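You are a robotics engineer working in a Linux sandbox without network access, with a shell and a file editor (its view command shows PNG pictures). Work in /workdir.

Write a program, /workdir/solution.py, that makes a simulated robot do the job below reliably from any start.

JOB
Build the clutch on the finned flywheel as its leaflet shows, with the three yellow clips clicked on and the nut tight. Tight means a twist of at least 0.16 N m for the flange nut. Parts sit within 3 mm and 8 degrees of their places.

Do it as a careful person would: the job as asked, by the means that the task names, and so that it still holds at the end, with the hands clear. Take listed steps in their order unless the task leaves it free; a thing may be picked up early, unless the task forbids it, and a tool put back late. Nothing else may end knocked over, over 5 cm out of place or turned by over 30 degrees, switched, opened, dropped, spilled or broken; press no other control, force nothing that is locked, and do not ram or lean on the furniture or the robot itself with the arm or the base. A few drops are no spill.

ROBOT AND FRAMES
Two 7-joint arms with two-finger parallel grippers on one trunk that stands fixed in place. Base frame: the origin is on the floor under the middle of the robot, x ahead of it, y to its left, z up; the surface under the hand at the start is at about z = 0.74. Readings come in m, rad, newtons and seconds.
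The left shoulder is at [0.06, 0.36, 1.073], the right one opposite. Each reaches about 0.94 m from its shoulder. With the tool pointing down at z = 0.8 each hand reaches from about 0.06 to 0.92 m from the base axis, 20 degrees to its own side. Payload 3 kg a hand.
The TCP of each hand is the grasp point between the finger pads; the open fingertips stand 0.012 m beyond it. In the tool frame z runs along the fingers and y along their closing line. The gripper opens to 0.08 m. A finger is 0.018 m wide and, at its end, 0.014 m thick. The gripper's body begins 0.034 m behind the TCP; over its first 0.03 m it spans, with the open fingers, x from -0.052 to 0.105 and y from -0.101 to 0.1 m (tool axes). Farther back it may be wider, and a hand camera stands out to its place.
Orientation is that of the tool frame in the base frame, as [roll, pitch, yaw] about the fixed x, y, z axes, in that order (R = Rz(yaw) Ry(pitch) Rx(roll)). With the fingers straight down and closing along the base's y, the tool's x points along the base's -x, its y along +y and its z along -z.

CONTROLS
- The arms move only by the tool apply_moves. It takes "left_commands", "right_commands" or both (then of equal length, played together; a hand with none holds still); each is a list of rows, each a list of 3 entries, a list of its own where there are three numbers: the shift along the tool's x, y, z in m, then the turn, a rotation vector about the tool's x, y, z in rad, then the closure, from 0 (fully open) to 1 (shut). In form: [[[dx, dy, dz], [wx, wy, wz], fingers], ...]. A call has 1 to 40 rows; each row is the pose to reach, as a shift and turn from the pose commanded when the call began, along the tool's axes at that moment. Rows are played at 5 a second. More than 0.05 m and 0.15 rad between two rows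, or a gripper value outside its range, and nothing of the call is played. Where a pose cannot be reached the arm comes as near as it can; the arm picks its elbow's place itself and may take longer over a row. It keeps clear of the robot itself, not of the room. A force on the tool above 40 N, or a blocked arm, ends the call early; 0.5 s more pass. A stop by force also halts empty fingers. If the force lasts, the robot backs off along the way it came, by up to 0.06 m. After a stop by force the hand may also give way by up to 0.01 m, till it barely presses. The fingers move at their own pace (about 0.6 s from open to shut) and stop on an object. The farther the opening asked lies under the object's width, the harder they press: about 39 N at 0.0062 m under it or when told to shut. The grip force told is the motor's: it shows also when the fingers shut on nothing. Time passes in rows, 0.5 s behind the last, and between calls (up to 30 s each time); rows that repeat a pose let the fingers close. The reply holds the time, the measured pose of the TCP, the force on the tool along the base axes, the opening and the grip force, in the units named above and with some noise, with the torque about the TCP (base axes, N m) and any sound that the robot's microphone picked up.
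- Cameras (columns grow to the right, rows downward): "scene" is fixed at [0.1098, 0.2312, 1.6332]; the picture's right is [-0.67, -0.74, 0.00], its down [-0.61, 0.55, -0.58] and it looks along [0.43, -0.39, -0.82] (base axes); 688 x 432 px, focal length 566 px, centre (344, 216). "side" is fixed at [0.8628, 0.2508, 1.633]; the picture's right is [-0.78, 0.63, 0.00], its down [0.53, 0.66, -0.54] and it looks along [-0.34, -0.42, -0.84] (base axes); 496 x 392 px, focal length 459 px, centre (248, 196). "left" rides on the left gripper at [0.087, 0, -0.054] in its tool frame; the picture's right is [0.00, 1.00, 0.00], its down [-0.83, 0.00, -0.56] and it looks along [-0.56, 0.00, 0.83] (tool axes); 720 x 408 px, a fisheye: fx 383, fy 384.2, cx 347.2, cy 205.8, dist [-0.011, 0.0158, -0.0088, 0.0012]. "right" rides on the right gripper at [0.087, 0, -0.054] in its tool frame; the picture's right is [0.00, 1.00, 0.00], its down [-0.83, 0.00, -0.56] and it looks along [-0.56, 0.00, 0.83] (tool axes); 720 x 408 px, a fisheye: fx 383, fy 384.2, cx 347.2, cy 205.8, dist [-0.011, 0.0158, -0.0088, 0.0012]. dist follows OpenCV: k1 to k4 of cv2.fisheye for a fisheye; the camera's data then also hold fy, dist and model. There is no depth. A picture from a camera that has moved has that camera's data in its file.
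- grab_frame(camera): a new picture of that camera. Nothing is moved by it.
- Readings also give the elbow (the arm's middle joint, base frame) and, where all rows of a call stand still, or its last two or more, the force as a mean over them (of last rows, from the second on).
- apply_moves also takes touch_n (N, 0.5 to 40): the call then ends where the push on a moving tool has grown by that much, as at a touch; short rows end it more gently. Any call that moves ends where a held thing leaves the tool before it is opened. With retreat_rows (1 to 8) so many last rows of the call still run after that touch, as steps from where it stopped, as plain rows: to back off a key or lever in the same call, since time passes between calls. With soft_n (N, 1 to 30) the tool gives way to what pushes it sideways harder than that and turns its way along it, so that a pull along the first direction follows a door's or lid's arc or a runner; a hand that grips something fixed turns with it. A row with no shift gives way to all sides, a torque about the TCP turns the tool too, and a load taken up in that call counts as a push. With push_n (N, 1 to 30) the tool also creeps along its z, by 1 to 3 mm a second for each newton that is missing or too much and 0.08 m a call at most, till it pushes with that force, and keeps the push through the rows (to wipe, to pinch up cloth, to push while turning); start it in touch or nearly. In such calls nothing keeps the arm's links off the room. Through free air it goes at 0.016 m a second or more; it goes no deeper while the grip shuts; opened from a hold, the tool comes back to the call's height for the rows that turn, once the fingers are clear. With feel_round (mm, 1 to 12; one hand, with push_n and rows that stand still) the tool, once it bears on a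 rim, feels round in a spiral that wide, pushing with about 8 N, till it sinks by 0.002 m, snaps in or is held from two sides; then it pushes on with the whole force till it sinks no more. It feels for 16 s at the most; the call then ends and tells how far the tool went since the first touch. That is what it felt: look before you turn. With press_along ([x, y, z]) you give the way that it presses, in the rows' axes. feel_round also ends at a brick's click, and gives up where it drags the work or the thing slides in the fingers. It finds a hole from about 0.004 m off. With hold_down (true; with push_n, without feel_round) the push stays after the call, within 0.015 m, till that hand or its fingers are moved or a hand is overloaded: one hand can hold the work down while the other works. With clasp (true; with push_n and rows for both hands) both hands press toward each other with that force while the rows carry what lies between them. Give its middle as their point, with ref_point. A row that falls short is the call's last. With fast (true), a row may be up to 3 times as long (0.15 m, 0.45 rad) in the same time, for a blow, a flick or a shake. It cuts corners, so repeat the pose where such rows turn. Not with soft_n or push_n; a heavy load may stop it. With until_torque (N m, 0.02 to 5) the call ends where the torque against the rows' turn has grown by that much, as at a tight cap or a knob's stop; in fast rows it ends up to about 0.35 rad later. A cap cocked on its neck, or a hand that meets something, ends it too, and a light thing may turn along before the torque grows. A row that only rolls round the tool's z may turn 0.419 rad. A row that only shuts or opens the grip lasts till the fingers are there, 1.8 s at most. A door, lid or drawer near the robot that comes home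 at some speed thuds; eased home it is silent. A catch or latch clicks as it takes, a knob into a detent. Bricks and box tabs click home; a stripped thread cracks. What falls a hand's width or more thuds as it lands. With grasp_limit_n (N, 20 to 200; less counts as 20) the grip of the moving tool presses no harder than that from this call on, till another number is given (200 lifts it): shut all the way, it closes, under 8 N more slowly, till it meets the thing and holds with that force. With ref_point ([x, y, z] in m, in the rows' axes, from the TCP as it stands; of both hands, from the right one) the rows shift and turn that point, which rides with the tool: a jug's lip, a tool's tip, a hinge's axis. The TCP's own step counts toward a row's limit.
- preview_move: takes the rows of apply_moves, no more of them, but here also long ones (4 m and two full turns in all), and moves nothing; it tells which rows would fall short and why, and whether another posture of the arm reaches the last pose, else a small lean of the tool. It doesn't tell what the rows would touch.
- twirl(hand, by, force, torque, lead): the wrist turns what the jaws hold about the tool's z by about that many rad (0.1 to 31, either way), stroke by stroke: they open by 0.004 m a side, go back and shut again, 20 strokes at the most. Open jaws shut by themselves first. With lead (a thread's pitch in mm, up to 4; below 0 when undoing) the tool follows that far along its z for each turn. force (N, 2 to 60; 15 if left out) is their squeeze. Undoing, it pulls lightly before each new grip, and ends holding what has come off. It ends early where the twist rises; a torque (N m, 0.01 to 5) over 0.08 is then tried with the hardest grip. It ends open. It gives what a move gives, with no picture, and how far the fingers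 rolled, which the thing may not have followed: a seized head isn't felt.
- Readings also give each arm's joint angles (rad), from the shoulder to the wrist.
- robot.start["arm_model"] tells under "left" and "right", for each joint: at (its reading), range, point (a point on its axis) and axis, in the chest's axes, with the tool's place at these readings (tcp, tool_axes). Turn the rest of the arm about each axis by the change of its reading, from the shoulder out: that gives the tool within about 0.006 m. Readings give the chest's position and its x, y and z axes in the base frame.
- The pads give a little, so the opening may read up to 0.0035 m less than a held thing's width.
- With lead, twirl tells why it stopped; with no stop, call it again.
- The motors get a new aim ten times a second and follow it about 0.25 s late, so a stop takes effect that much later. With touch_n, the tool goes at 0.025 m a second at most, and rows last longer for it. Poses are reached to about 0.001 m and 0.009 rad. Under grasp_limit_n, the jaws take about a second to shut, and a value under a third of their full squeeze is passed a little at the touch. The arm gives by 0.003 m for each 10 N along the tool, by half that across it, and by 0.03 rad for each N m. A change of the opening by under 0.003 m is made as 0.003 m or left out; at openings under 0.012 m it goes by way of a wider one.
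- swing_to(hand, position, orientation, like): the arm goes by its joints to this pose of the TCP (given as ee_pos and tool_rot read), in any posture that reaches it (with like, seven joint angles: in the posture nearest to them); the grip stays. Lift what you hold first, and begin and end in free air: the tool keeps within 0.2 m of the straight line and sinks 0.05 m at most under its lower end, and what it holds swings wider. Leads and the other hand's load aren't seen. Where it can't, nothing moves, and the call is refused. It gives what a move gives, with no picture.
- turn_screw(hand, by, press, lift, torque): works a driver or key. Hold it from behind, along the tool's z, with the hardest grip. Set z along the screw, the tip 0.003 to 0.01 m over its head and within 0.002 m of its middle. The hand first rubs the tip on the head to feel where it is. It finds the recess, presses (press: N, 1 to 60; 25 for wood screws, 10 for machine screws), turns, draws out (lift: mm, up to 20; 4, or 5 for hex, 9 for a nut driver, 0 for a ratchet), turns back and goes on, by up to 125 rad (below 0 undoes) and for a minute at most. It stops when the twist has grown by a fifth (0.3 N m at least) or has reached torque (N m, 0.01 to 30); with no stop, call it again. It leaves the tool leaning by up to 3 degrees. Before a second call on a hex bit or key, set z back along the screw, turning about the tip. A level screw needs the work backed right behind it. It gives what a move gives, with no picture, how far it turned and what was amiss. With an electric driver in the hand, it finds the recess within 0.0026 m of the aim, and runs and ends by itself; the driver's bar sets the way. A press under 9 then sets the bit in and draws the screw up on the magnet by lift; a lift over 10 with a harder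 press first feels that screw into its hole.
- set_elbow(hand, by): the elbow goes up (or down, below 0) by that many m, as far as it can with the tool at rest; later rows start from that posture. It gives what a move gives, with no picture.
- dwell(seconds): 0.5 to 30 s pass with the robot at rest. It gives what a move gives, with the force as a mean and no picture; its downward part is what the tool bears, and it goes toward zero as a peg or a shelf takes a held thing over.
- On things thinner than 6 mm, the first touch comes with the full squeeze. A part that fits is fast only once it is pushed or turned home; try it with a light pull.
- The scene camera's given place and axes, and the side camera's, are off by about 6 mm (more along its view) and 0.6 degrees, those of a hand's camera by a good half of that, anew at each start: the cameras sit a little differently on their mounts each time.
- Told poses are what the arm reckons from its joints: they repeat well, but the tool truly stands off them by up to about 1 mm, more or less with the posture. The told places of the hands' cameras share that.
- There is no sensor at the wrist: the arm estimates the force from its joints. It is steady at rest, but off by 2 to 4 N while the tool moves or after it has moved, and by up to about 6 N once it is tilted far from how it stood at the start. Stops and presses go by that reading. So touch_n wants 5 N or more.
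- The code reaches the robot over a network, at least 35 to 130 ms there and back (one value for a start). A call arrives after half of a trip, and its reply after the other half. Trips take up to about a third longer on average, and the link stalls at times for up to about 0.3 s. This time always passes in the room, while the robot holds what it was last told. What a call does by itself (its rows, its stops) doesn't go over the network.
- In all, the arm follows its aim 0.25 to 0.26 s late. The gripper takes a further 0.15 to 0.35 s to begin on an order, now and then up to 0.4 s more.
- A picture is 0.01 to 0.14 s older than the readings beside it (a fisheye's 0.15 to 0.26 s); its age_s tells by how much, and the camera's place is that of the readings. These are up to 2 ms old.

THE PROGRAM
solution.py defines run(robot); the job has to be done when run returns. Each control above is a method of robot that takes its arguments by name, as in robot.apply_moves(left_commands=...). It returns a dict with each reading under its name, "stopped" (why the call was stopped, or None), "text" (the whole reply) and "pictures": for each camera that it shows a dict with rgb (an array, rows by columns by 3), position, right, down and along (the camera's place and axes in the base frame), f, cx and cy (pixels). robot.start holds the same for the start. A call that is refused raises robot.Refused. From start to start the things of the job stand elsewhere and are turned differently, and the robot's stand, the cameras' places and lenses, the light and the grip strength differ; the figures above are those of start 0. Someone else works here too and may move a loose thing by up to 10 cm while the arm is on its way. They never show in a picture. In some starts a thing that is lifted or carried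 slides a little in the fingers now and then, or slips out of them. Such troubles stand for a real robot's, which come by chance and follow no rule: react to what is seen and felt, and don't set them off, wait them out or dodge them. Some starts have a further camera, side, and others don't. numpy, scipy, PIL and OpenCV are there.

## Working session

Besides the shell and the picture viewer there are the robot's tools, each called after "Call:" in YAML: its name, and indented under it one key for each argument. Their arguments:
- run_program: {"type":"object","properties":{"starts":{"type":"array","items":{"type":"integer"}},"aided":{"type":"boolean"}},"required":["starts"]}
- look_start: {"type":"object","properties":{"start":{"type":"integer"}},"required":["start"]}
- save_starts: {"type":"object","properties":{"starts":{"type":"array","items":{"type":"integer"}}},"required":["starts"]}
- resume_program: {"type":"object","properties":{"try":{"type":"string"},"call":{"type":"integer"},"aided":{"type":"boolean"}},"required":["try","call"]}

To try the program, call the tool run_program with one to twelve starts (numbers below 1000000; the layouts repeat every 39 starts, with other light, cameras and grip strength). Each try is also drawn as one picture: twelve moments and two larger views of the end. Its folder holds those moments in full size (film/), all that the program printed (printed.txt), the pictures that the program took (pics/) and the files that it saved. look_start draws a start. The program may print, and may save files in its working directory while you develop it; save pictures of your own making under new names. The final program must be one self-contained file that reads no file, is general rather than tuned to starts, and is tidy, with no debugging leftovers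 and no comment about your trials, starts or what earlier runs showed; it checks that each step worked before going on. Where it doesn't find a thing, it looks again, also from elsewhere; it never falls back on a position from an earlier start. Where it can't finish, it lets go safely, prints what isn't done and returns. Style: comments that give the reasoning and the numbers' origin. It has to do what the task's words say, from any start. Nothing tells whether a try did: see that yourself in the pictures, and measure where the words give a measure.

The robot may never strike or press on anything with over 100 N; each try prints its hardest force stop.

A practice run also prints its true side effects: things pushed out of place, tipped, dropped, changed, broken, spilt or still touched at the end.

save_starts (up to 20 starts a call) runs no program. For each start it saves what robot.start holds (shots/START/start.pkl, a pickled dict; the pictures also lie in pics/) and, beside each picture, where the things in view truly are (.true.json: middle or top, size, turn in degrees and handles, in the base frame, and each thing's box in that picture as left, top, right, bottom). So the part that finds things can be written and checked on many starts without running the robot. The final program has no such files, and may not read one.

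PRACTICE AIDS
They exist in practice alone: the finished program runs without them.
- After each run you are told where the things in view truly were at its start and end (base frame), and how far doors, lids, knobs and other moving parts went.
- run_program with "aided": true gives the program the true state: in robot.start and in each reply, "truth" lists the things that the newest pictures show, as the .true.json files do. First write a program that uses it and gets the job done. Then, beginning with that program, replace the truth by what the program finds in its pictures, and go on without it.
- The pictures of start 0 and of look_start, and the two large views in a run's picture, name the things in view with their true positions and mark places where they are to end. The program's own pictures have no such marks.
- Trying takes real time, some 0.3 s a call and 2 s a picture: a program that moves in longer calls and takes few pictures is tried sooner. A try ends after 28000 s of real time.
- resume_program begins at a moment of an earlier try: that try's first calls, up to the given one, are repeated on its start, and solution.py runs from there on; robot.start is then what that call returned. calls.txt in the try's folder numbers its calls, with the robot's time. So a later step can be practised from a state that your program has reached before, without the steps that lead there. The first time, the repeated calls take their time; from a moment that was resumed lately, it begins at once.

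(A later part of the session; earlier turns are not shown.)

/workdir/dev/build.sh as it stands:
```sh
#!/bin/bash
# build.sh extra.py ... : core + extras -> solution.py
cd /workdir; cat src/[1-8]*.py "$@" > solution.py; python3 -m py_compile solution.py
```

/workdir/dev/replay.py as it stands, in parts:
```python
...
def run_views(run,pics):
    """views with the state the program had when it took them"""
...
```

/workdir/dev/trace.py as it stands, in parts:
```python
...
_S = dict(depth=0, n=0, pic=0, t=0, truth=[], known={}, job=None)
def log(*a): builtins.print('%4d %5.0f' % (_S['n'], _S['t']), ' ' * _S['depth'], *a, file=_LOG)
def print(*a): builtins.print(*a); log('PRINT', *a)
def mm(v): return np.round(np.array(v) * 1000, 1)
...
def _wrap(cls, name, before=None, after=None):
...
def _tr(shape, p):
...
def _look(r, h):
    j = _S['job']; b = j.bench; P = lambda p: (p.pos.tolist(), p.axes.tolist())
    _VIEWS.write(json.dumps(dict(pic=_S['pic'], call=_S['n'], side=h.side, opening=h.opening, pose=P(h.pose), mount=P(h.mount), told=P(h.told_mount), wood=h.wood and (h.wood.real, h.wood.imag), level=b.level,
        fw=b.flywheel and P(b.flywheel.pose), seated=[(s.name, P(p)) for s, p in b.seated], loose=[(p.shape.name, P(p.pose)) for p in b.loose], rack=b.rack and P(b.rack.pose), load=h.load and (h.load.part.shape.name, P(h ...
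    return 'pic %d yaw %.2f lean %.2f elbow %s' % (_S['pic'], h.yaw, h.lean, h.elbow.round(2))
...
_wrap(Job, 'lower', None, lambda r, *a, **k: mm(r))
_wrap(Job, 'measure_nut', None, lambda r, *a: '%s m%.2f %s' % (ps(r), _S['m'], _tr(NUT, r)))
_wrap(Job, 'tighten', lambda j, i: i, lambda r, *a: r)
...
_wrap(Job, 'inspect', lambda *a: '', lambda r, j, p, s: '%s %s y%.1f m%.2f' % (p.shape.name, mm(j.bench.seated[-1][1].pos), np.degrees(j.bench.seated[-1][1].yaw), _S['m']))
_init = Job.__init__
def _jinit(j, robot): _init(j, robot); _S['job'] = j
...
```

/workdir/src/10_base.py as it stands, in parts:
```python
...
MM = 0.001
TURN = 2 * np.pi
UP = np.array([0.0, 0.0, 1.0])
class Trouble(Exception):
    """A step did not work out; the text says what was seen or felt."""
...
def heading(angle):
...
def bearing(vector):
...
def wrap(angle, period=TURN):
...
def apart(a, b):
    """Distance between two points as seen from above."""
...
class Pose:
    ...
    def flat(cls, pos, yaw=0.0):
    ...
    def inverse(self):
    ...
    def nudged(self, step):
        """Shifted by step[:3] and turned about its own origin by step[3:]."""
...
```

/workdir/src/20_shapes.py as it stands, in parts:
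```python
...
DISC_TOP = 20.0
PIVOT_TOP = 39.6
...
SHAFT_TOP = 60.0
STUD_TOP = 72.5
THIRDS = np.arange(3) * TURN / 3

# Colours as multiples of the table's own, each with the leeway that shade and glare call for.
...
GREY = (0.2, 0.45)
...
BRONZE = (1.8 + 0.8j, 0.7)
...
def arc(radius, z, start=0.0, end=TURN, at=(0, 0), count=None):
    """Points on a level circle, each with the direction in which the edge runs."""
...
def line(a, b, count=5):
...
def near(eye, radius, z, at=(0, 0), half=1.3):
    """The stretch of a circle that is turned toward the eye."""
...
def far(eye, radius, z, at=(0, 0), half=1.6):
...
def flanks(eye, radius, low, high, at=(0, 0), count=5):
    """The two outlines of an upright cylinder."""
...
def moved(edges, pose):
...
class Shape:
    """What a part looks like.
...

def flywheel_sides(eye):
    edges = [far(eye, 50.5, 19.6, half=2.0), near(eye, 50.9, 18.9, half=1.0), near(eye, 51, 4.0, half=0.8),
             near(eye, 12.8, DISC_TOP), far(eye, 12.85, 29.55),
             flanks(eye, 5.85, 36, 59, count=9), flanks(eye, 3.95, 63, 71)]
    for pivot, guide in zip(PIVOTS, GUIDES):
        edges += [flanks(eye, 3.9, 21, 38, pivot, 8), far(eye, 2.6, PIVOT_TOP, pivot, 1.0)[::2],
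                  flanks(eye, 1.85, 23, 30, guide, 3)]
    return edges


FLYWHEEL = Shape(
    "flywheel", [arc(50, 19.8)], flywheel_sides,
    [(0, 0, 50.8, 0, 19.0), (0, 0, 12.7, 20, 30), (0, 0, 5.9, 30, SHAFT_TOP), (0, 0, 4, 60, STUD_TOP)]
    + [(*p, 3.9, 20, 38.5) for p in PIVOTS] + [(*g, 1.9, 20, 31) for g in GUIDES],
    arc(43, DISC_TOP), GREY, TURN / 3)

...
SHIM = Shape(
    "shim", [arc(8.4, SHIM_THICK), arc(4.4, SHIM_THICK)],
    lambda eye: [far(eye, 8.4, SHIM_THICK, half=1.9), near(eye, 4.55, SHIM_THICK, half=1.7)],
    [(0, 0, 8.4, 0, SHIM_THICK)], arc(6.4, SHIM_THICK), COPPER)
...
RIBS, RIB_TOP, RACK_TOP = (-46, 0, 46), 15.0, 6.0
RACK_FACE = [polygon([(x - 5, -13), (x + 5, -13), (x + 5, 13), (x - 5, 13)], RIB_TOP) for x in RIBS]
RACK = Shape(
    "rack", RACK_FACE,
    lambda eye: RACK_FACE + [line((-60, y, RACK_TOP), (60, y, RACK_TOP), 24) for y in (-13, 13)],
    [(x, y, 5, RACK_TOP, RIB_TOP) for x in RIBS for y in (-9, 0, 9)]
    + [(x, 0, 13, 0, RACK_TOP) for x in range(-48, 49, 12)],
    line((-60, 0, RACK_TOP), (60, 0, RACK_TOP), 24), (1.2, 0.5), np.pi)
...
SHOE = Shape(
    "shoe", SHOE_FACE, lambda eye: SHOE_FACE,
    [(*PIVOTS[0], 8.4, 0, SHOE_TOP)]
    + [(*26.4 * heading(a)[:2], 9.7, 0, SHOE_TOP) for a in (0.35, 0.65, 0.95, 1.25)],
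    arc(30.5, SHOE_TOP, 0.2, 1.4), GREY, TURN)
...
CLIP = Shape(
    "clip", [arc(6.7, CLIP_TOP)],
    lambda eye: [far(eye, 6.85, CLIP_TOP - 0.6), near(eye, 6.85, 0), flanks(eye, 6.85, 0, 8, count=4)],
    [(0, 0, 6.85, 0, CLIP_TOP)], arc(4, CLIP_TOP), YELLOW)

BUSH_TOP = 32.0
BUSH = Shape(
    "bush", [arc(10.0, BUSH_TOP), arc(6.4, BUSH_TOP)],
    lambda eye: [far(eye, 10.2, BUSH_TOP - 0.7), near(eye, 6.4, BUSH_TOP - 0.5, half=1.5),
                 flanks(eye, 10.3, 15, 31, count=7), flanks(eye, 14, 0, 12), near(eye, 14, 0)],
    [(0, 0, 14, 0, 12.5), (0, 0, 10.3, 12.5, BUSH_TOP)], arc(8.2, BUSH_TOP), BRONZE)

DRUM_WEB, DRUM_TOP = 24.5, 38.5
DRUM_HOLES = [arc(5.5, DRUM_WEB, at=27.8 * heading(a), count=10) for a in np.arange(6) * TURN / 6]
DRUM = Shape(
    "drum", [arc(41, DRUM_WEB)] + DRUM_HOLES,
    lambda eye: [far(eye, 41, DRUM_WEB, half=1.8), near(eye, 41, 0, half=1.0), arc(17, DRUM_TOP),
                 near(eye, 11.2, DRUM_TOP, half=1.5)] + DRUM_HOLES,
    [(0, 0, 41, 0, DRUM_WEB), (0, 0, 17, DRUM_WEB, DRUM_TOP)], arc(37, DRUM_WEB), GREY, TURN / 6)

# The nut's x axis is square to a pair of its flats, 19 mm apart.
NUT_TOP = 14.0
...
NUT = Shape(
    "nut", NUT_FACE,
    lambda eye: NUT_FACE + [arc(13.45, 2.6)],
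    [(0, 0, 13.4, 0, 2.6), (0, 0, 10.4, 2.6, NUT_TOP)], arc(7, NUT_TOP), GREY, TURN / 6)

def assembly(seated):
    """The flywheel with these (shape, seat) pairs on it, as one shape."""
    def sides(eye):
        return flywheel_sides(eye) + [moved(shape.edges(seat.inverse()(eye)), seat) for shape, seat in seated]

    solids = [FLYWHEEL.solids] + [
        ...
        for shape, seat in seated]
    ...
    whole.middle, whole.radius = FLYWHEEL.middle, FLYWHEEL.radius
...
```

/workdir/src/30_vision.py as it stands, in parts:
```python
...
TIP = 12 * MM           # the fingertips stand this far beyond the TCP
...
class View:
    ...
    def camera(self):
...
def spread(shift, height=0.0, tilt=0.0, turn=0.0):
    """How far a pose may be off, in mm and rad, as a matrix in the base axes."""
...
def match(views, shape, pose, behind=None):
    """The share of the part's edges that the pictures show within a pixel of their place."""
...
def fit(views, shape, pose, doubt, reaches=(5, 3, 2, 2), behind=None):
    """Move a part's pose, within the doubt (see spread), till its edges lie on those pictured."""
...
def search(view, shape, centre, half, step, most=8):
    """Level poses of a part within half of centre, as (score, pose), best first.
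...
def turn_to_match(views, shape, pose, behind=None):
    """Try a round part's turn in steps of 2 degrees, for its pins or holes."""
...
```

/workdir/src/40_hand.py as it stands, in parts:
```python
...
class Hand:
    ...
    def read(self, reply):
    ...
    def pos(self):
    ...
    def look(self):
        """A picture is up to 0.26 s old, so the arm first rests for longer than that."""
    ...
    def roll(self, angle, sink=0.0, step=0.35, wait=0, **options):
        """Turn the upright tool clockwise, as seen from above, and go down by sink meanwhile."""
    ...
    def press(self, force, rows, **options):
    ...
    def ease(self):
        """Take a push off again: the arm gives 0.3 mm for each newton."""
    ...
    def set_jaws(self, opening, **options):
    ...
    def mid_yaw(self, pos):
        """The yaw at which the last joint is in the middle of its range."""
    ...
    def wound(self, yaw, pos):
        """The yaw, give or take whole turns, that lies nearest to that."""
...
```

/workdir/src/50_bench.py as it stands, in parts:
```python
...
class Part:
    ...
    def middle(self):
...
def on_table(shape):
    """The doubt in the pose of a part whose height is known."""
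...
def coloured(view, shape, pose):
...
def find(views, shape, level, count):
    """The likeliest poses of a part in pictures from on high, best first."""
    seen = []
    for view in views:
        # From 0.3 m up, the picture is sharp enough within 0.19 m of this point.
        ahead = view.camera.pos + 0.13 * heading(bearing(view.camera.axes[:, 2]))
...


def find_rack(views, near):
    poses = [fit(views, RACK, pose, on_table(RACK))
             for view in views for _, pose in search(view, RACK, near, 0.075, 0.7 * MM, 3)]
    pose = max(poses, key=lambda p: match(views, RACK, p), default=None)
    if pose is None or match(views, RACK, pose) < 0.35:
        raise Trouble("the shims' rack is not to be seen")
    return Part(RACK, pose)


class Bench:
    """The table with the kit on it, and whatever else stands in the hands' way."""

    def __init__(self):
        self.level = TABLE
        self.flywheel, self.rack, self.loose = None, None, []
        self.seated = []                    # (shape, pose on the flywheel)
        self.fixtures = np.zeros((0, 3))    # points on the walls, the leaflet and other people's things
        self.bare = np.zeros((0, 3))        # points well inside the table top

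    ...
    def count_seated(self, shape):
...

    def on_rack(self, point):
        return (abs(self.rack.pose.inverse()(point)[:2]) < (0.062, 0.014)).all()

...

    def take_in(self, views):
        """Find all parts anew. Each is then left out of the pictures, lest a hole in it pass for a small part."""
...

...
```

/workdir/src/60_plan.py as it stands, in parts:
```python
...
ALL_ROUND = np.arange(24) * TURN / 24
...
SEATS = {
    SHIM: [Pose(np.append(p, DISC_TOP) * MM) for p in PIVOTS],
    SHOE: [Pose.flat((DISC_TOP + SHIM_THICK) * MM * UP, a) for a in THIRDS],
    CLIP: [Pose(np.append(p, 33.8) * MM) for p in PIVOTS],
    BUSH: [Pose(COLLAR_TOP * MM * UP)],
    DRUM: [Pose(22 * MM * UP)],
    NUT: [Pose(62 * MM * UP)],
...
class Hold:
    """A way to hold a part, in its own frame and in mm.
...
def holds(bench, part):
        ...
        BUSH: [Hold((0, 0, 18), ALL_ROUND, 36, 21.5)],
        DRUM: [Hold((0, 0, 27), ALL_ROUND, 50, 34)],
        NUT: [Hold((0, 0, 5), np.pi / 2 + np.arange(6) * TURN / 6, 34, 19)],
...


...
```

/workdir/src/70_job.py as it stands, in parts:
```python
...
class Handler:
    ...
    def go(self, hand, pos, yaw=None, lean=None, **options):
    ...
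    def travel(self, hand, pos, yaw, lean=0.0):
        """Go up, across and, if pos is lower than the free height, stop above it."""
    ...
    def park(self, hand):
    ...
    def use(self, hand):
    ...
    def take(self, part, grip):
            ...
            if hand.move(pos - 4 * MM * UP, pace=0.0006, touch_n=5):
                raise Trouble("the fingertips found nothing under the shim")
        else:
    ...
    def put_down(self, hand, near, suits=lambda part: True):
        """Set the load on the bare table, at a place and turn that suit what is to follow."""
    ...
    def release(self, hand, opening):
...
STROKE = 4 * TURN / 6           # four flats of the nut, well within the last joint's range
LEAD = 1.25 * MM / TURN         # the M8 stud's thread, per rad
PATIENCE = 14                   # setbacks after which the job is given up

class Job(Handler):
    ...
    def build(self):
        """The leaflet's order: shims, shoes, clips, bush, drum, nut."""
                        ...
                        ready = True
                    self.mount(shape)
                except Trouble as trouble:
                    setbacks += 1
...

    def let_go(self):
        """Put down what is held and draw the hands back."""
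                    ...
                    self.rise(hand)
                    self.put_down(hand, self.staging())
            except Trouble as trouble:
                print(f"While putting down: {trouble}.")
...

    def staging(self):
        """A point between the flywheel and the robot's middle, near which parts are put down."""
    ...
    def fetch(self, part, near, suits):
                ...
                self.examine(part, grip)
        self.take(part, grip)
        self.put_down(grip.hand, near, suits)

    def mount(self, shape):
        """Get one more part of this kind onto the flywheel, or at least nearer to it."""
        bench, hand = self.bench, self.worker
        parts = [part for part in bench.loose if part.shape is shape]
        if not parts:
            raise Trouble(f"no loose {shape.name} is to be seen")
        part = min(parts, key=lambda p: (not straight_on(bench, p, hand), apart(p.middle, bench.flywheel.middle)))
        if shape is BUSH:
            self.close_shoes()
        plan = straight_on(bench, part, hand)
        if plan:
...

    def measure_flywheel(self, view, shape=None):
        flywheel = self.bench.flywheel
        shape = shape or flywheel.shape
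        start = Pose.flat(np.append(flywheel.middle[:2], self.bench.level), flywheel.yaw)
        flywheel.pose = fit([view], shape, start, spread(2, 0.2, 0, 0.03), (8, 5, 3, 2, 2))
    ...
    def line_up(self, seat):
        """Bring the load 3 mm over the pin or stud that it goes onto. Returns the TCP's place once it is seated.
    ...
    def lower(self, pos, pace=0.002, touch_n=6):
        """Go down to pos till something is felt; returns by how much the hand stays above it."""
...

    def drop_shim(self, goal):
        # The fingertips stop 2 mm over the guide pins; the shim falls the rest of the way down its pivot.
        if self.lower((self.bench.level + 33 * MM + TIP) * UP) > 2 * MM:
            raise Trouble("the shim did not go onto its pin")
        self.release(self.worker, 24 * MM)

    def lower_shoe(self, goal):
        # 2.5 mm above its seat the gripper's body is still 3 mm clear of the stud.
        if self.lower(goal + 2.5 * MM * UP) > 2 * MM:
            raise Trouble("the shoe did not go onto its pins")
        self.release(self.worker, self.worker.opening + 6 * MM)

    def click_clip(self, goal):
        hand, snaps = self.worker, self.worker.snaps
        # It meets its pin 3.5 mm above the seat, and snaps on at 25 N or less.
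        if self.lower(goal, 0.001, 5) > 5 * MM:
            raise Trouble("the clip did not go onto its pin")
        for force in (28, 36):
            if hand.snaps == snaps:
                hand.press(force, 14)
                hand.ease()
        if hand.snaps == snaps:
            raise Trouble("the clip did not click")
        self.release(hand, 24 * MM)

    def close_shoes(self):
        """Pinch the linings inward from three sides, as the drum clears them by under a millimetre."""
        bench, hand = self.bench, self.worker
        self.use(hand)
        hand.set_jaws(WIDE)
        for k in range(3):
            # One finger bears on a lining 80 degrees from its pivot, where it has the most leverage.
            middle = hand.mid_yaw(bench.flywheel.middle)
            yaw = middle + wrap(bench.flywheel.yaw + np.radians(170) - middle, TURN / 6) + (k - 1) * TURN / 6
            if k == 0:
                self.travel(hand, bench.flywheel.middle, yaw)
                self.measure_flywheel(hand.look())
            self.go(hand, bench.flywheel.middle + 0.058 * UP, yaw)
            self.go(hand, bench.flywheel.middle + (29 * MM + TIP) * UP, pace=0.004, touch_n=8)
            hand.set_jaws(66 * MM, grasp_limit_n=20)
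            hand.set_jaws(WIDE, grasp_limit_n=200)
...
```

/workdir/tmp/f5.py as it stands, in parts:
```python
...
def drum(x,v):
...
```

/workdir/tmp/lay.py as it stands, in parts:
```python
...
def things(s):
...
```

View /workdir/tmp/o44.png

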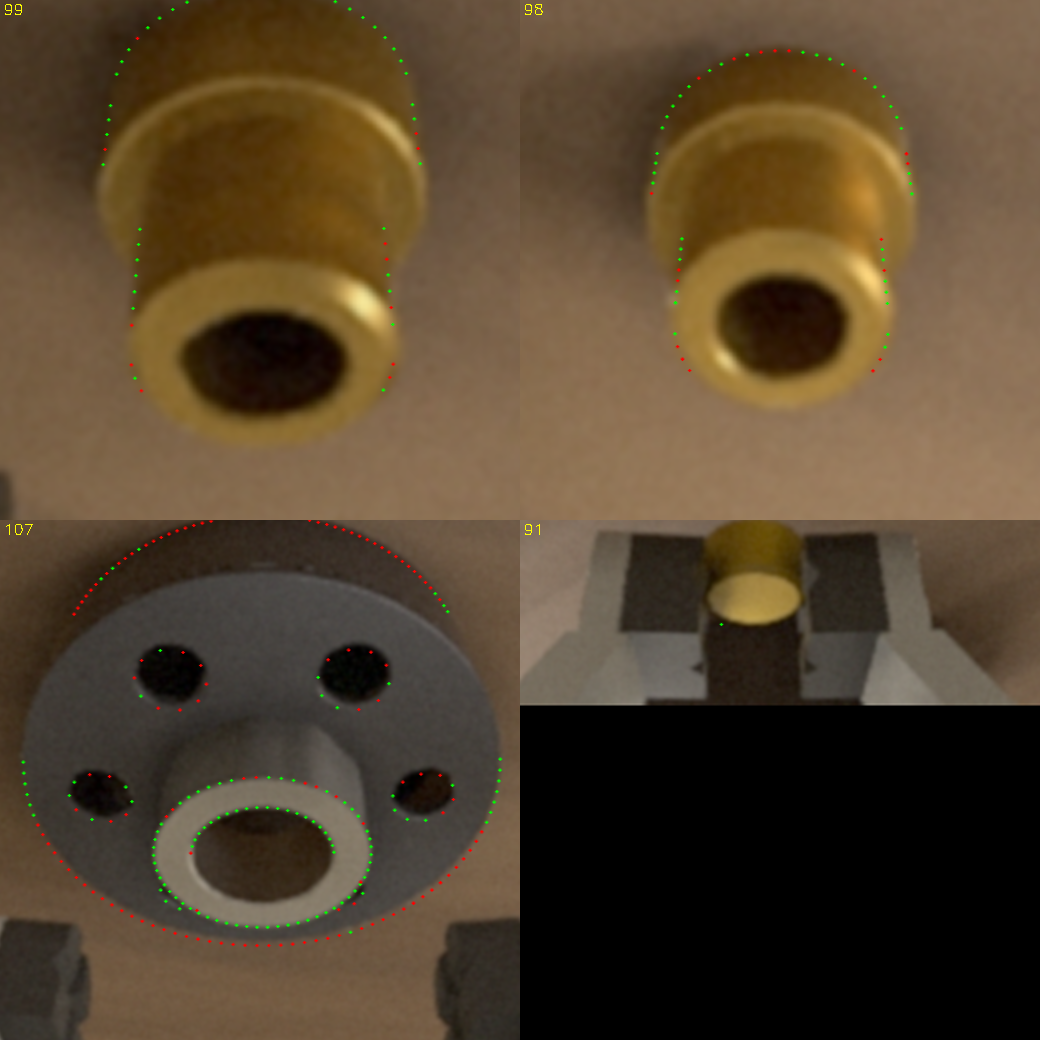

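```bash
cd /workdir && python3 - <<'E'
import re
s=open('src/20_shapes.py').read()
a=s.index('BUSH_TOP = 32.0'); b=s.index("# The nut's x axis")
s=s[:a]+'''BUSH_TOP = 32.0
BUSH = Shape(
    "bush", [arc(10.0, BUSH_TOP), arc(6.4, BUSH_TOP)],
    lambda eye: [far(eye, 10.0, BUSH_TOP), near(eye, 6.4, BUSH_TOP, half=1.5),
                 flanks(eye, 10.45, 15, 30, count=7), flanks(eye, 13.85, 0, 12), near(eye, 13.85, 0)],
    [(0, 0, 13.85, 0, 12.5), (0, 0, 10.45, 12.5, BUSH_TOP)], arc(8.2, BUSH_TOP), BRONZE)

DRUM_WEB, DRUM_TOP = 23.8, 39.0
DRUM_HOLES = [arc(5.4, DRUM_WEB, at=27.8 * heading(a), count=10) for a in np.arange(6) * TURN / 6]
DRUM = Shape(
    "drum", [arc(41.2, DRUM_WEB)] + DRUM_HOLES,
    lambda eye: [far(eye, 41.2, DRUM_WEB, half=1.8), near(eye, 41.2, 0, half=1.0), arc(16.8, DRUM_TOP),
                 near(eye, 11.2, DRUM_TOP, half=1.5)] + DRUM_HOLES,
    [(0, 0, 41.2, 0, DRUM_WEB), (0, 0, 16.8, DRUM_WEB, DRUM_TOP)], arc(37, DRUM_WEB), GREY, TURN / 6)

'''+s[b:]
open('src/20_shapes.py','w').write(s)
E
python3 tmp/j3.py | grep -v 'vs told\|^$'
```

```text
[np.int64(22), np.int64(20), np.int64(37)]
mount change [0.1023 0.278  0.0573] [ 0.001  -0.0018  0.0005] sd [0.0744 0.0856 1.8404] [0.0003 0.0004 0.0006] level 0.3974366362584636 edges 7299 median gap 0.2190932184457779
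('bush', 0) dr -0.51 dz 0.15 (sd 0.14 0.34) n 42 inl 0.98
('bush', 1) dr 0.04 dz -0.02 (sd 0.16 0.37) n 24 inl 1.00
('bush', 2) dr 0.12 dz 0.00 (sd 0.08 0.70) n 28 inl 0.93
('bush', 3) dr 0.00 dz -0.00 (sd 0.10 0.70) n 20 inl 0.80
('bush', 4) dr -0.11 dz -0.40 (sd 0.17 0.46) n 48 inl 0.88
('drum', 0) dr 0.02 dz 0.16 (sd 0.06 0.11) n 599 inl 0.98
('drum', 1) dr 0.13 dz 0.54 (sd 0.05 0.12) n 703 inl 0.93
('drum', 2) dr -0.05 dz 0.37 (sd 0.02 0.09) n 506 inl 1.00
('drum', 3) dr 0.06 dz 0.27 (sd 0.05 0.12) n 195 inl 0.99
('drum', 4) dr 0.02 dz 0.14 (sd 0.02 0.09) n 623 inl 0.91
[np.int64(11), np.int64(31), np.int64(45)]
mount change [0.285  0.1789 0.0871] [ 0.0011 -0.0026 -0.0002] sd [0.0661 0.0713 1.8369] [0.0002 0.0004 0.0004] level 0.2970367277436159 edges 8563 median gap 0.20105548202991486
('bush', 0) dr -0.49 dz 0.06 (sd 0.10 0.18) n 100 inl 0.95
('bush', 1) dr 0.10 dz 0.09 (sd 0.10 0.17) n 91 inl 1.00
('bush', 2) dr -0.02 dz -0.00 (sd 0.04 0.70) n 157 inl 0.89
('bush', 3) dr -0.04 dz -0.00 (sd 0.04 0.70) n 160 inl 0.84
('bush', 4) dr -0.03 dz -0.11 (sd 0.07 0.12) n 502 inl 0.90
('drum', 0) dr 0.04 dz -0.37 (sd 0.04 0.08) n 867 inl 0.96
('drum', 1) dr 0.21 dz 0.24 (sd 0.05 0.09) n 1434 inl 0.96
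('drum', 2) dr -0.00 dz 0.05 (sd 0.02 0.06) n 922 inl 1.00
('drum', 3) dr -0.06 dz -0.11 (sd 0.05 0.09) n 419 inl 1.00
('drum', 4) dr -0.08 dz -0.22 (sd 0.02 0.06) n 1044 inl 0.96
```

```bash
cd /workdir && python3 - <<'E'
s=open('src/20_shapes.py').read()
s=s.replace('far(eye, 10.0, BUSH_TOP), near(eye, 6.4, BUSH_TOP, half=1.5)','far(eye, 9.5, BUSH_TOP), near(eye, 6.45, BUSH_TOP, half=1.5)')
s=s.replace('"bush", [arc(10.0, BUSH_TOP), arc(6.4, BUSH_TOP)]','"bush", [arc(9.8, BUSH_TOP), arc(6.45, BUSH_TOP)]')
s=s.replace('near(eye, 41.2, 0, half=1.0)','near(eye, 41.3, 0.3, half=1.0)').replace('DRUM_WEB, DRUM_TOP = 23.8, 39.0','DRUM_WEB, DRUM_TOP = 23.7, 39.1')
s=s.replace('''def flywheel_sides(eye):
    edges = [far(eye, 50.5, 19.6, half=2.0), near(eye, 50.9, 18.9, half=1.0), near(eye, 51, 4.0, half=0.8),
             near(eye, 12.8, DISC_TOP), far(eye, 12.85, 29.55),
             flanks(eye, 5.85, 36, 59, count=9), flanks(eye, 3.95, 63, 71)]
''','''def disc_sides(eye):
    return [far(eye, 50.5, 19.6, half=2.0), near(eye, 50.9, 18.9, half=1.0), near(eye, 51, 4.0, half=0.8)]


def flywheel_sides(eye):
    edges = disc_sides(eye) + [near(eye, 12.8, DISC_TOP), far(eye, 12.85, 29.55),
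                               flanks(eye, 5.85, 36, 59, count=9), flanks(eye, 3.95, 63, 71)]
''')
s=s.replace('''FLYWHEEL = Shape(
    "flywheel", [arc(50, 19.8)], flywheel_sides,''','''# What shows of the flywheel whatever is on it: its rim, beside a bulk as large as the drum.
DISC = Shape("flywheel", [arc(50, 19.8)], disc_sides,
             [(0, 0, 50.8, 0, 19.0), (0, 0, 41, 20, 46)], arc(46, DISC_TOP), GREY)
FLYWHEEL = Shape(
    "flywheel", [DISC.face], flywheel_sides,''')
s=s.replace("    arc(43, DISC_TOP), GREY, TURN / 3)","    DISC.skin, GREY, TURN / 3)")
s=s.replace('''RACK = Shape(
    "rack", RACK_FACE,
    lambda eye: RACK_FACE + [line((-60, y, RACK_TOP), (60, y, RACK_TOP), 24) for y in (-13, 13)],''','''RACK = Shape(
    "rack", RACK_FACE,
    lambda eye: RACK_FACE + [line((-60, s * 13, RACK_TOP), (60, s * 13, RACK_TOP), 24) for s in (1, -1)]
    + [line((s * 60, -13, RACK_TOP), (s * 60, 13, RACK_TOP), 8) for s in (1, -1)],''')
open('src/20_shapes.py','w').write(s)
s=open('src/50_bench.py').read()
a=s.index('def find_rack'); b=s.index('class Bench')
s=s[:a]+'''def find_rack(views, near):
    """Wood on wood shows faintly, and one side of a rib passes for the other; so all places along it are tried."""
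    starts = [fit(views, RACK, pose, on_table(RACK))
              for view in views for _, pose in search(view, RACK, near, 0.075, 0.7 * MM, 2)]
    poses = sorted((start @ Pose((x * MM, 0, 0)) for start in starts for x in range(-58, 59, 2)),
                   key=lambda p: -match(views, RACK, p))[:8]
    pose = max((fit(views, RACK, p, on_table(RACK)) for p in poses), key=lambda p: match(views, RACK, p), default=None)
    if pose is None or match(views, RACK, pose) < 0.35:
        raise Trouble("the shims' rack is not to be seen")
    return Part(RACK, pose)


'''+s[b:]
open('src/50_bench.py','w').write(s)
E
cat > tmp/k2.py <<'E'
exec(open('/workdir/dev/replay.py').read())
import copy
for run,groups in (('runs/028_start41',[range(169+12*k,181+12*k) for k in (0,3)]),('runs/028_start44',[range(112,124),range(125,137),range(138,150),range(150,162)])):
    for g in groups:
        vs=run_views(run,list(g)); out=[]
        for view in vs:
            ahead = view.camera.pos + 0.13 * heading(bearing(view.camera.axes[:, 2]))
            for score,pose in search(view,DISC,np.append(ahead[:2],0.74),0.19,DISC.radius/30):
                pose=fit([view],DISC,pose,spread(2),(3,2,2)); m=match([view],DISC,pose)
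                if score*m>0.15: out.append((round(score*m,2),round(float(score),2),(1000*pose.pos[:2]).round().tolist(),bool(coloured(view,DISC,pose))))
        print(run,sorted(out)[::-1][:6])
for run in ('runs/028_start41','runs/028_start44','runs/025_start43','runs/025_start42','runs/023_start40','runs/022_start46'):
    vs=run_views(run,[13,14]); t=time.time()
    c=[p for p in vs[0].loose if p.shape is SHIM]; c=sorted(c,key=lambda p:p.middle[1])[1].middle; c[2]=0.74
    r=find_rack(vs,c); print(run,r.pose.pos,r.pose.yaw,match(vs,RACK,r.pose),time.time()-t)
E
python3 tmp/k2.py | sed 's/np.float64//g'
```

```text
runs/028_start41 [((0.43), 0.73, [526.0, -209.0], True), ((0.27), 0.56, [526.0, -209.0], True), ((0.25), 0.58, [529.0, -223.0], True), ((0.24), 0.5, [984.0, -198.0], True), ((0.23), 0.45, [873.0, -223.0], True), ((0.21), 0.78, [521.0, -225.0], True)]
runs/028_start41 [((0.39), 0.74, [526.0, -209.0], True), ((0.29), 0.58, [525.0, -223.0], True), ((0.24), 0.57, [529.0, -210.0], True), ((0.23), 0.78, [523.0, -228.0], True), ((0.21), 0.46, [984.0, -199.0], True), ((0.2), 0.55, [881.0, 4.0], True)]
runs/028_start44 [((0.53), 0.65, [611.0, -134.0], True), ((0.39), 0.81, [627.0, -137.0], True), ((0.29), 0.51, [982.0, -225.0], True), ((0.22), 0.48, [875.0, -247.0], True), ((0.2), 0.56, [877.0, -17.0], True), ((0.19), 0.45, [594.0, -134.0], True)]
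runs/028_start44 [((0.54), 0.63, [611.0, -133.0], True), ((0.34), 0.79, [627.0, -137.0], True), ((0.27), 0.53, [983.0, -225.0], True), ((0.2), 0.45, [864.0, -199.0], True), ((0.2), 0.44, [875.0, -247.0], True), ((0.19), 0.45, [595.0, -133.0], True)]
runs/028_start44 [((0.54), 0.65, [611.0, -134.0], True), ((0.33), 0.81, [627.0, -136.0], True), ((0.28), 0.54, [984.0, -226.0], True), ((0.25), 0.57, [877.0, -17.0], True), ((0.21), 0.47, [874.0, -246.0], True), ((0.21), 0.46, [875.0, -196.0], True)]
runs/028_start44 [((0.51), 0.63, [611.0, -134.0], True), ((0.37), 0.79, [627.0, -136.0], True), ((0.26), 0.52, [984.0, -225.0], True), ((0.24), 0.58, [877.0, -17.0], True), ((0.24), 0.47, [594.0, -134.0], True), ((0.2), 0.46, [874.0, -196.0], True)]
runs/028_start41 [0.5956 0.0409 0.74  ] 1.5717231137216188 0.6398305084745762 0.7146713733673096
runs/028_start44 [0.595  0.0397 0.7399] 1.5685291238871026 0.7330508474576272 0.7190120220184326
runs/025_start43 [0.5942 0.0399 0.74  ] 1.5654238488398133 0.5466101694915254 0.7096540927886963
runs/025_start42 [0.5948 0.0389 0.74  ] 1.5694709712535948 0.5991561181434599 0.7080950736999512Traceback (most recent call last):
  File "/workdir/tmp/k2.py", line 13, in <module>
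    vs=run_views(run,[13,14]); t=time.time()
  File "<string>", line 10, in run_views
KeyError: 13
```

```bash
cd /workdir && python3 - <<'E'
s=open('src/20_shapes.py').read()
a=s.index('def assembly')
s=s[:a]+'''def assembly(seated, pending=None):
    """The flywheel with these (shape, seat) pairs on it, as one shape. A pending one only hides things."""
    def sides(eye):
        return flywheel_sides(eye) + [moved(shape.edges(seat.inverse()(eye)), seat) for shape, seat in seated]

    solids = [FLYWHEEL.solids] + [
        np.c_[seat(shape.solids[:, :3] * (1, 1, 0))[:, :2], shape.solids[:, 2], shape.solids[:, 3:] + seat.pos[2]]
        for shape, seat in seated + [pending] * bool(pending)]
    whole = Shape("flywheel", [DISC.face], sides, np.vstack(solids) / MM, DISC.skin, GREY, TURN / 3)
    whole.middle, whole.radius = DISC.middle, DISC.radius
    return whole
'''
s=s.replace("    whole.middle, whole.radius = DISC.middle","    whole.middle, whole.radius = DISC.middle")
open('src/20_shapes.py','w').write(s)

s=open('src/50_bench.py').read()
s=s.replace('''        self.seated = []                    # (shape, pose on the flywheel)
''','''        self.seated = []                    # (shape, pose on the flywheel)
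        self.pending = None                 # the same for a part that is not yet known to be home
''')
s=s.replace('''    def on_rack(self''','''    def note(self, seated=None, pending=None):
        self.seated += [seated] * bool(seated)
        self.pending = pending
        self.flywheel.shape = assembly(self.seated, pending)

    def on_rack(self''')
a=s.index('    def take_in'); b=s.index('        for view in views:\n            self.flywheel.hide_in')
s=s[:a]+'''    def find_flywheel(self, views):
        places = [pose.pos for pose in find(views, DISC, self.level, 2)]
        if self.count_seated(BUSH):
            # The drum hides much of the flywheel, and is then the better mark.
            places += [pose.pos - DRUM_SEAT * MM * UP for pose in find(views, DRUM, self.level + DRUM_SEAT * MM, 1)]
        if not places:
            raise Trouble("the flywheel is not to be seen")

        def nearest(place):
            return sorted(views, key=lambda view: apart(view.tool.pos, place))[:3]

        place = max(places, key=lambda p: sum(match([view], DISC, fit([view], DISC, Pose(p), spread(1)))
                                              for view in nearest(p)))
        whole = assembly(self.seated, self.pending)
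        return Part(whole, turn_to_match(nearest(place), whole, Pose(place)))

    def take_in(self, views):
        """Find all parts anew. Each is then left out of the pictures, lest a hole in it pass for a small part."""
        self.flywheel, self.loose = self.find_flywheel(views), []
'''+s[b:]
open('src/50_bench.py','w').write(s)
s=open('src/20_shapes.py').read()
s=s.replace('STUD_TOP = 72.5\n','STUD_TOP = 72.5\nDRUM_SEAT = 22.0\n')
open('src/20_shapes.py','w').write(s)

s=open('src/60_plan.py').read()
s=s.replace('Pose(22 * MM * UP)','Pose(DRUM_SEAT * MM * UP)')
s=s.replace('DRUM: [Hold((0, 0, 27), ALL_ROUND, 50, 34)],','''# The drum would swivel between the pads when pushed; fingertips on its web keep it level.
        DRUM: [Hold((0, 0, DRUM_WEB), ALL_ROUND, 44, 34, feel=True)],''')
open('src/60_plan.py','w').write(s)

s=open('src/70_job.py').read()
s=s.replace('raise Trouble("the fingertips found nothing under the shim")','raise Trouble(f"the fingertips did not touch down beside the {shape.name}")')
s=s.replace('''                    self.mount(shape)
''','''                    if self.bench.pending:
                        self.make_sure(*self.bench.pending)
                    else:
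                        self.mount(shape)
''')
s=s.replace('''                    self.put_down(hand, self.staging())
''','''                    self.bench.note(pending=None)
                    self.put_down(hand, self.staging())
''')
s=s.replace('''        if shape is BUSH:
            self.close_shoes()
''','')
a=s.index('        self.take(part, grip)\n        goal'); b=s.index('    def measure_flywheel')
s=s[:a]+'''        self.take(part, grip)
        bench.loose.remove(part)
        bench.pending = (shape, seat)
        insert = {SHIM: self.drop_shim, SHOE: self.lower_shoe, CLIP: self.click_clip,
                  BUSH: self.lower_bush, DRUM: self.lower_drum, NUT: self.start_nut}[shape]
        for _ in range(3):
            if insert(self.line_up(seat)):
                self.release(hand, hand.opening + 8 * MM)
                return bench.note(pending=(shape, seat))
        raise Trouble(f"the {shape.name} would not go on")

'''+s[b:]
s=s.replace('''    def measure_flywheel(self, view, shape=None):
        flywheel = self.bench.flywheel
        shape = shape or flywheel.shape
''','''    def measure_flywheel(self, view):
        flywheel, shape = self.bench.flywheel, self.bench.flywheel.shape
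''')
a=s.index('    def drop_shim')
s=s[:a]+'''    def drop_shim(self, goal):
        # The fingertips stop 2 mm over the guide pins; the shim falls the rest of the way down its pivot.
        self.lower((self.bench.level + 33 * MM + TIP) * UP)
        return self.worker.pos[2] - goal[2] < (PIVOT_TOP - DISC_TOP - 1.5) * MM

    def lower_shoe(self, goal):
        # 2.5 mm above its seat the gripper's body is still 3 mm clear of the stud.
        return self.lower(goal + 2.5 * MM * UP) < 3 * MM

    def click_clip(self, goal):
        hand, snaps = self.worker, self.worker.snaps
        # It meets its pin 3.5 mm above the seat, and snaps on at 25 N or less.
        if self.lower(goal, 0.001, 5) > 5 * MM:
            return False
        for force in (28, 36):
            if hand.snaps == snaps:
                hand.press(force, 14)
                hand.ease()
        return True

    def lower_bush(self, goal):
        return self.lower(goal - 1 * MM * UP, 0.003) < 8 * MM

    def lower_drum(self, goal):
        hand = self.worker
        # Its bore meets the bush 18 mm above the seat, and may be a push fit on it.
        if self.lower(goal, 0.003) > 21 * MM:
            return False
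        hand.press(28, 16)
        hand.ease()
        return True

    def start_nut(self, goal):
        # The stud's tip enters it by 3 mm before the thread begins, 7.5 mm above the seat.
        if self.lower(goal, 0.001, 5) > 9.5 * MM:
            return False
        self.worker.roll(STROKE, LEAD * STROKE)
        return True

    def find_on_seat(self, shape, seat):
        """The pose, on the flywheel, of a part that is on its seat or up to 18 mm above it; else None."""
        view, flywheel = self.worker.look(), self.bench.flywheel
        self.measure_flywheel(view)
        behind, poses = (assembly(self.bench.seated), flywheel.pose), []
        for height in np.arange(0, 19, 2) * MM:
            pose = flywheel.pose @ seat.nudged(np.r_[height * UP, 0, 0, 0])
            if shape in (DRUM, NUT):
                pose = turn_to_match([view], shape, pose)
            poses.append(fit([view], shape, pose, spread(0.3, 2, 0.02, 0.05 * bool(shape.period)), behind=behind))
        pose = max(poses, key=lambda p: match([view], shape, p, behind))
        if match([view], shape, pose, behind) > 0.45:
            return flywheel.pose.inverse() @ pose

    def make_sure(self, shape, seat):
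        """See that the part is home, else bring it home; then note it there."""
        bench, hand = self.bench, self.worker
        self.use(hand)
        for attempt in range(4):
            yaw = hand.mid_yaw(bench.flywheel.middle) + STROKE / 2 if shape is NUT else hand.yaw
            self.travel(hand, bench.flywheel.middle + 0.11 * UP + 0.015 * heading(yaw), yaw)
            found = self.find_on_seat(shape, seat)
            if not found:
                bench.note(pending=None)
                raise Trouble(f"the {shape.name} is not on the flywheel")
            if shape is NUT:
                found = self.screw_down(found, seat)
            if found.pos[2] - seat.pos[2] < 2 * MM and found.tilt < 0.07:
                return bench.note(seated=(shape, Pose.flat(np.append(found.pos[:2], seat.pos[2]), found.yaw)))
            if shape is DRUM:
                hand.set_jaws(40 * MM)
                yaw = hand.wound(hand.yaw + np.pi / 2, hand.pos)
                self.travel(hand, bench.flywheel.middle, yaw)
                self.lower(bench.flywheel.middle + ((DRUM_SEAT + DRUM_WEB) * MM + TIP) * UP, 0.003)
                hand.press(28, 16)
                hand.ease()
        raise Trouble(f"the {shape.name} does not go home")

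    def screw_down(self, nut, seat):
        """Turn the nut stroke by stroke till it is tight. Poses are on the flywheel."""
        bench, hand = self.bench, self.worker
        hand.set_jaws(30 * MM)
        idle = []
        for _ in range(18):
            top_yaw, there = hand.mid_yaw(bench.flywheel.middle) + STROKE / 2, bench.flywheel.pose @ nut
            yaw = top_yaw + wrap(there.yaw + np.pi / 2 - top_yaw, TURN / 6)
            self.go(hand, there.pos + (5 * MM + TIP) * UP, yaw, pace=0.005)
            hand.set_jaws(0.0)
            if abs(hand.opening - 19 * MM) > 2 * MM:
                raise Trouble("the jaws did not meet the nut's flats")
            idle.append(hand.torque[2])
            if nut.pos[2] - seat.pos[2] > 2.5 * MM:
                hand.roll(STROKE, LEAD * STROKE)
            elif self.pull_tight(np.median(idle)):
                self.release(hand, 30 * MM)
                return nut
            hand.set_jaws(30 * MM)
            hand.roll(np.round((hand.yaw - top_yaw) / (TURN / 6)) * TURN / 6)
            nut = self.find_on_seat(NUT, seat)
            if not nut:
                raise Trouble("the nut is not to be seen on the stud")
        raise Trouble("the nut does not get tight")

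    def pull_tight(self, idle):
        hand, flywheel = self.worker, self.bench.flywheel
        hand.roll(STROKE - 0.3, step=0.13, wait=6, push_n=12, until_torque=0.28)
        self.measure_flywheel(hand.look())
        before = flywheel.yaw
        hand.roll(0.2, step=0.03, wait=3, push_n=12)
        view = hand.look()
        twist = hand.torque[2] - idle
        flywheel.pose = turn_to_match([view], flywheel.shape, flywheel.pose)
        self.measure_flywheel(view)
        hand.roll(-0.01)
        hand.ease()
        print(twist, wrap(flywheel.yaw - before, TURN / 6))
        return twist > 0.22 and -0.3 < wrap(flywheel.yaw - before, TURN / 6) < -0.1


def run(robot):
    job = Job(robot)
    try:
        job.build()
        print("The clutch is built.")
    except (Trouble, robot.Refused) as trouble:
        job.let_go()
        missing = [f"{len(seats) - job.bench.count_seated(shape)} x {shape.name}"
                   for shape, seats in SEATS.items() if job.bench.count_seated(shape) < len(seats)]
        print(f"Given up, as {trouble}. Not done: {', '.join(missing)}.")
    for hand in job.hands:
        job.park(hand)
'''
s=s.replace('PATIENCE = 14 ','PATIENCE = 6 ')
open('src/70_job.py','w').write(s)
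s=open('dev/trace.py').read()
a=s.index("_wrap(Job, 'measure_nut'"); b=s.index('_init = Job')
s=s[:a]+'''_wrap(Job, 'find_on_seat', None, lambda r, j, sh, seat: '%s %s m%.2f %s' % (sh.name, r and '%s y%.1f t%.2f' % (mm(r.pos - seat.pos), np.degrees(r.yaw - seat.yaw), r.tilt), _S['m'], r and _tr(sh, j.bench.flywheel.pose @ r)))
_wrap(Job, 'pull_tight', lambda j, i: i, lambda r, *a: r)
_wrap(Job, 'make_sure', lambda j, s, seat: s.name)
'''+s[b:]
s=s.replace("seated=[(s.name, P(p)) for s, p in b.seated],","seated=[(s.name, P(p)) for s, p in b.seated], pending=b.pending and (b.pending[0].name, P(b.pending[1])),")
open('dev/trace.py','w').write(s)
E
dev/build.sh dev/trace.py; cat > dev/sum.sh <<'E'
#!/bin/bash
# sum.sh run_dir : short story of a try
grep 'PRINT\|mount =\|lower ->\|find_on_seat\|fetch\|Traceback\|pull_tight ->' runs/$1/log.txt | sed 's/  */ /g; s/mount ======== /== /; s/find_on_seat -> //; s/TRUTH-est /T/' | cut -c1-${2:-120}
E
chmod +x dev/sum.sh
```

```text
(no output)
```

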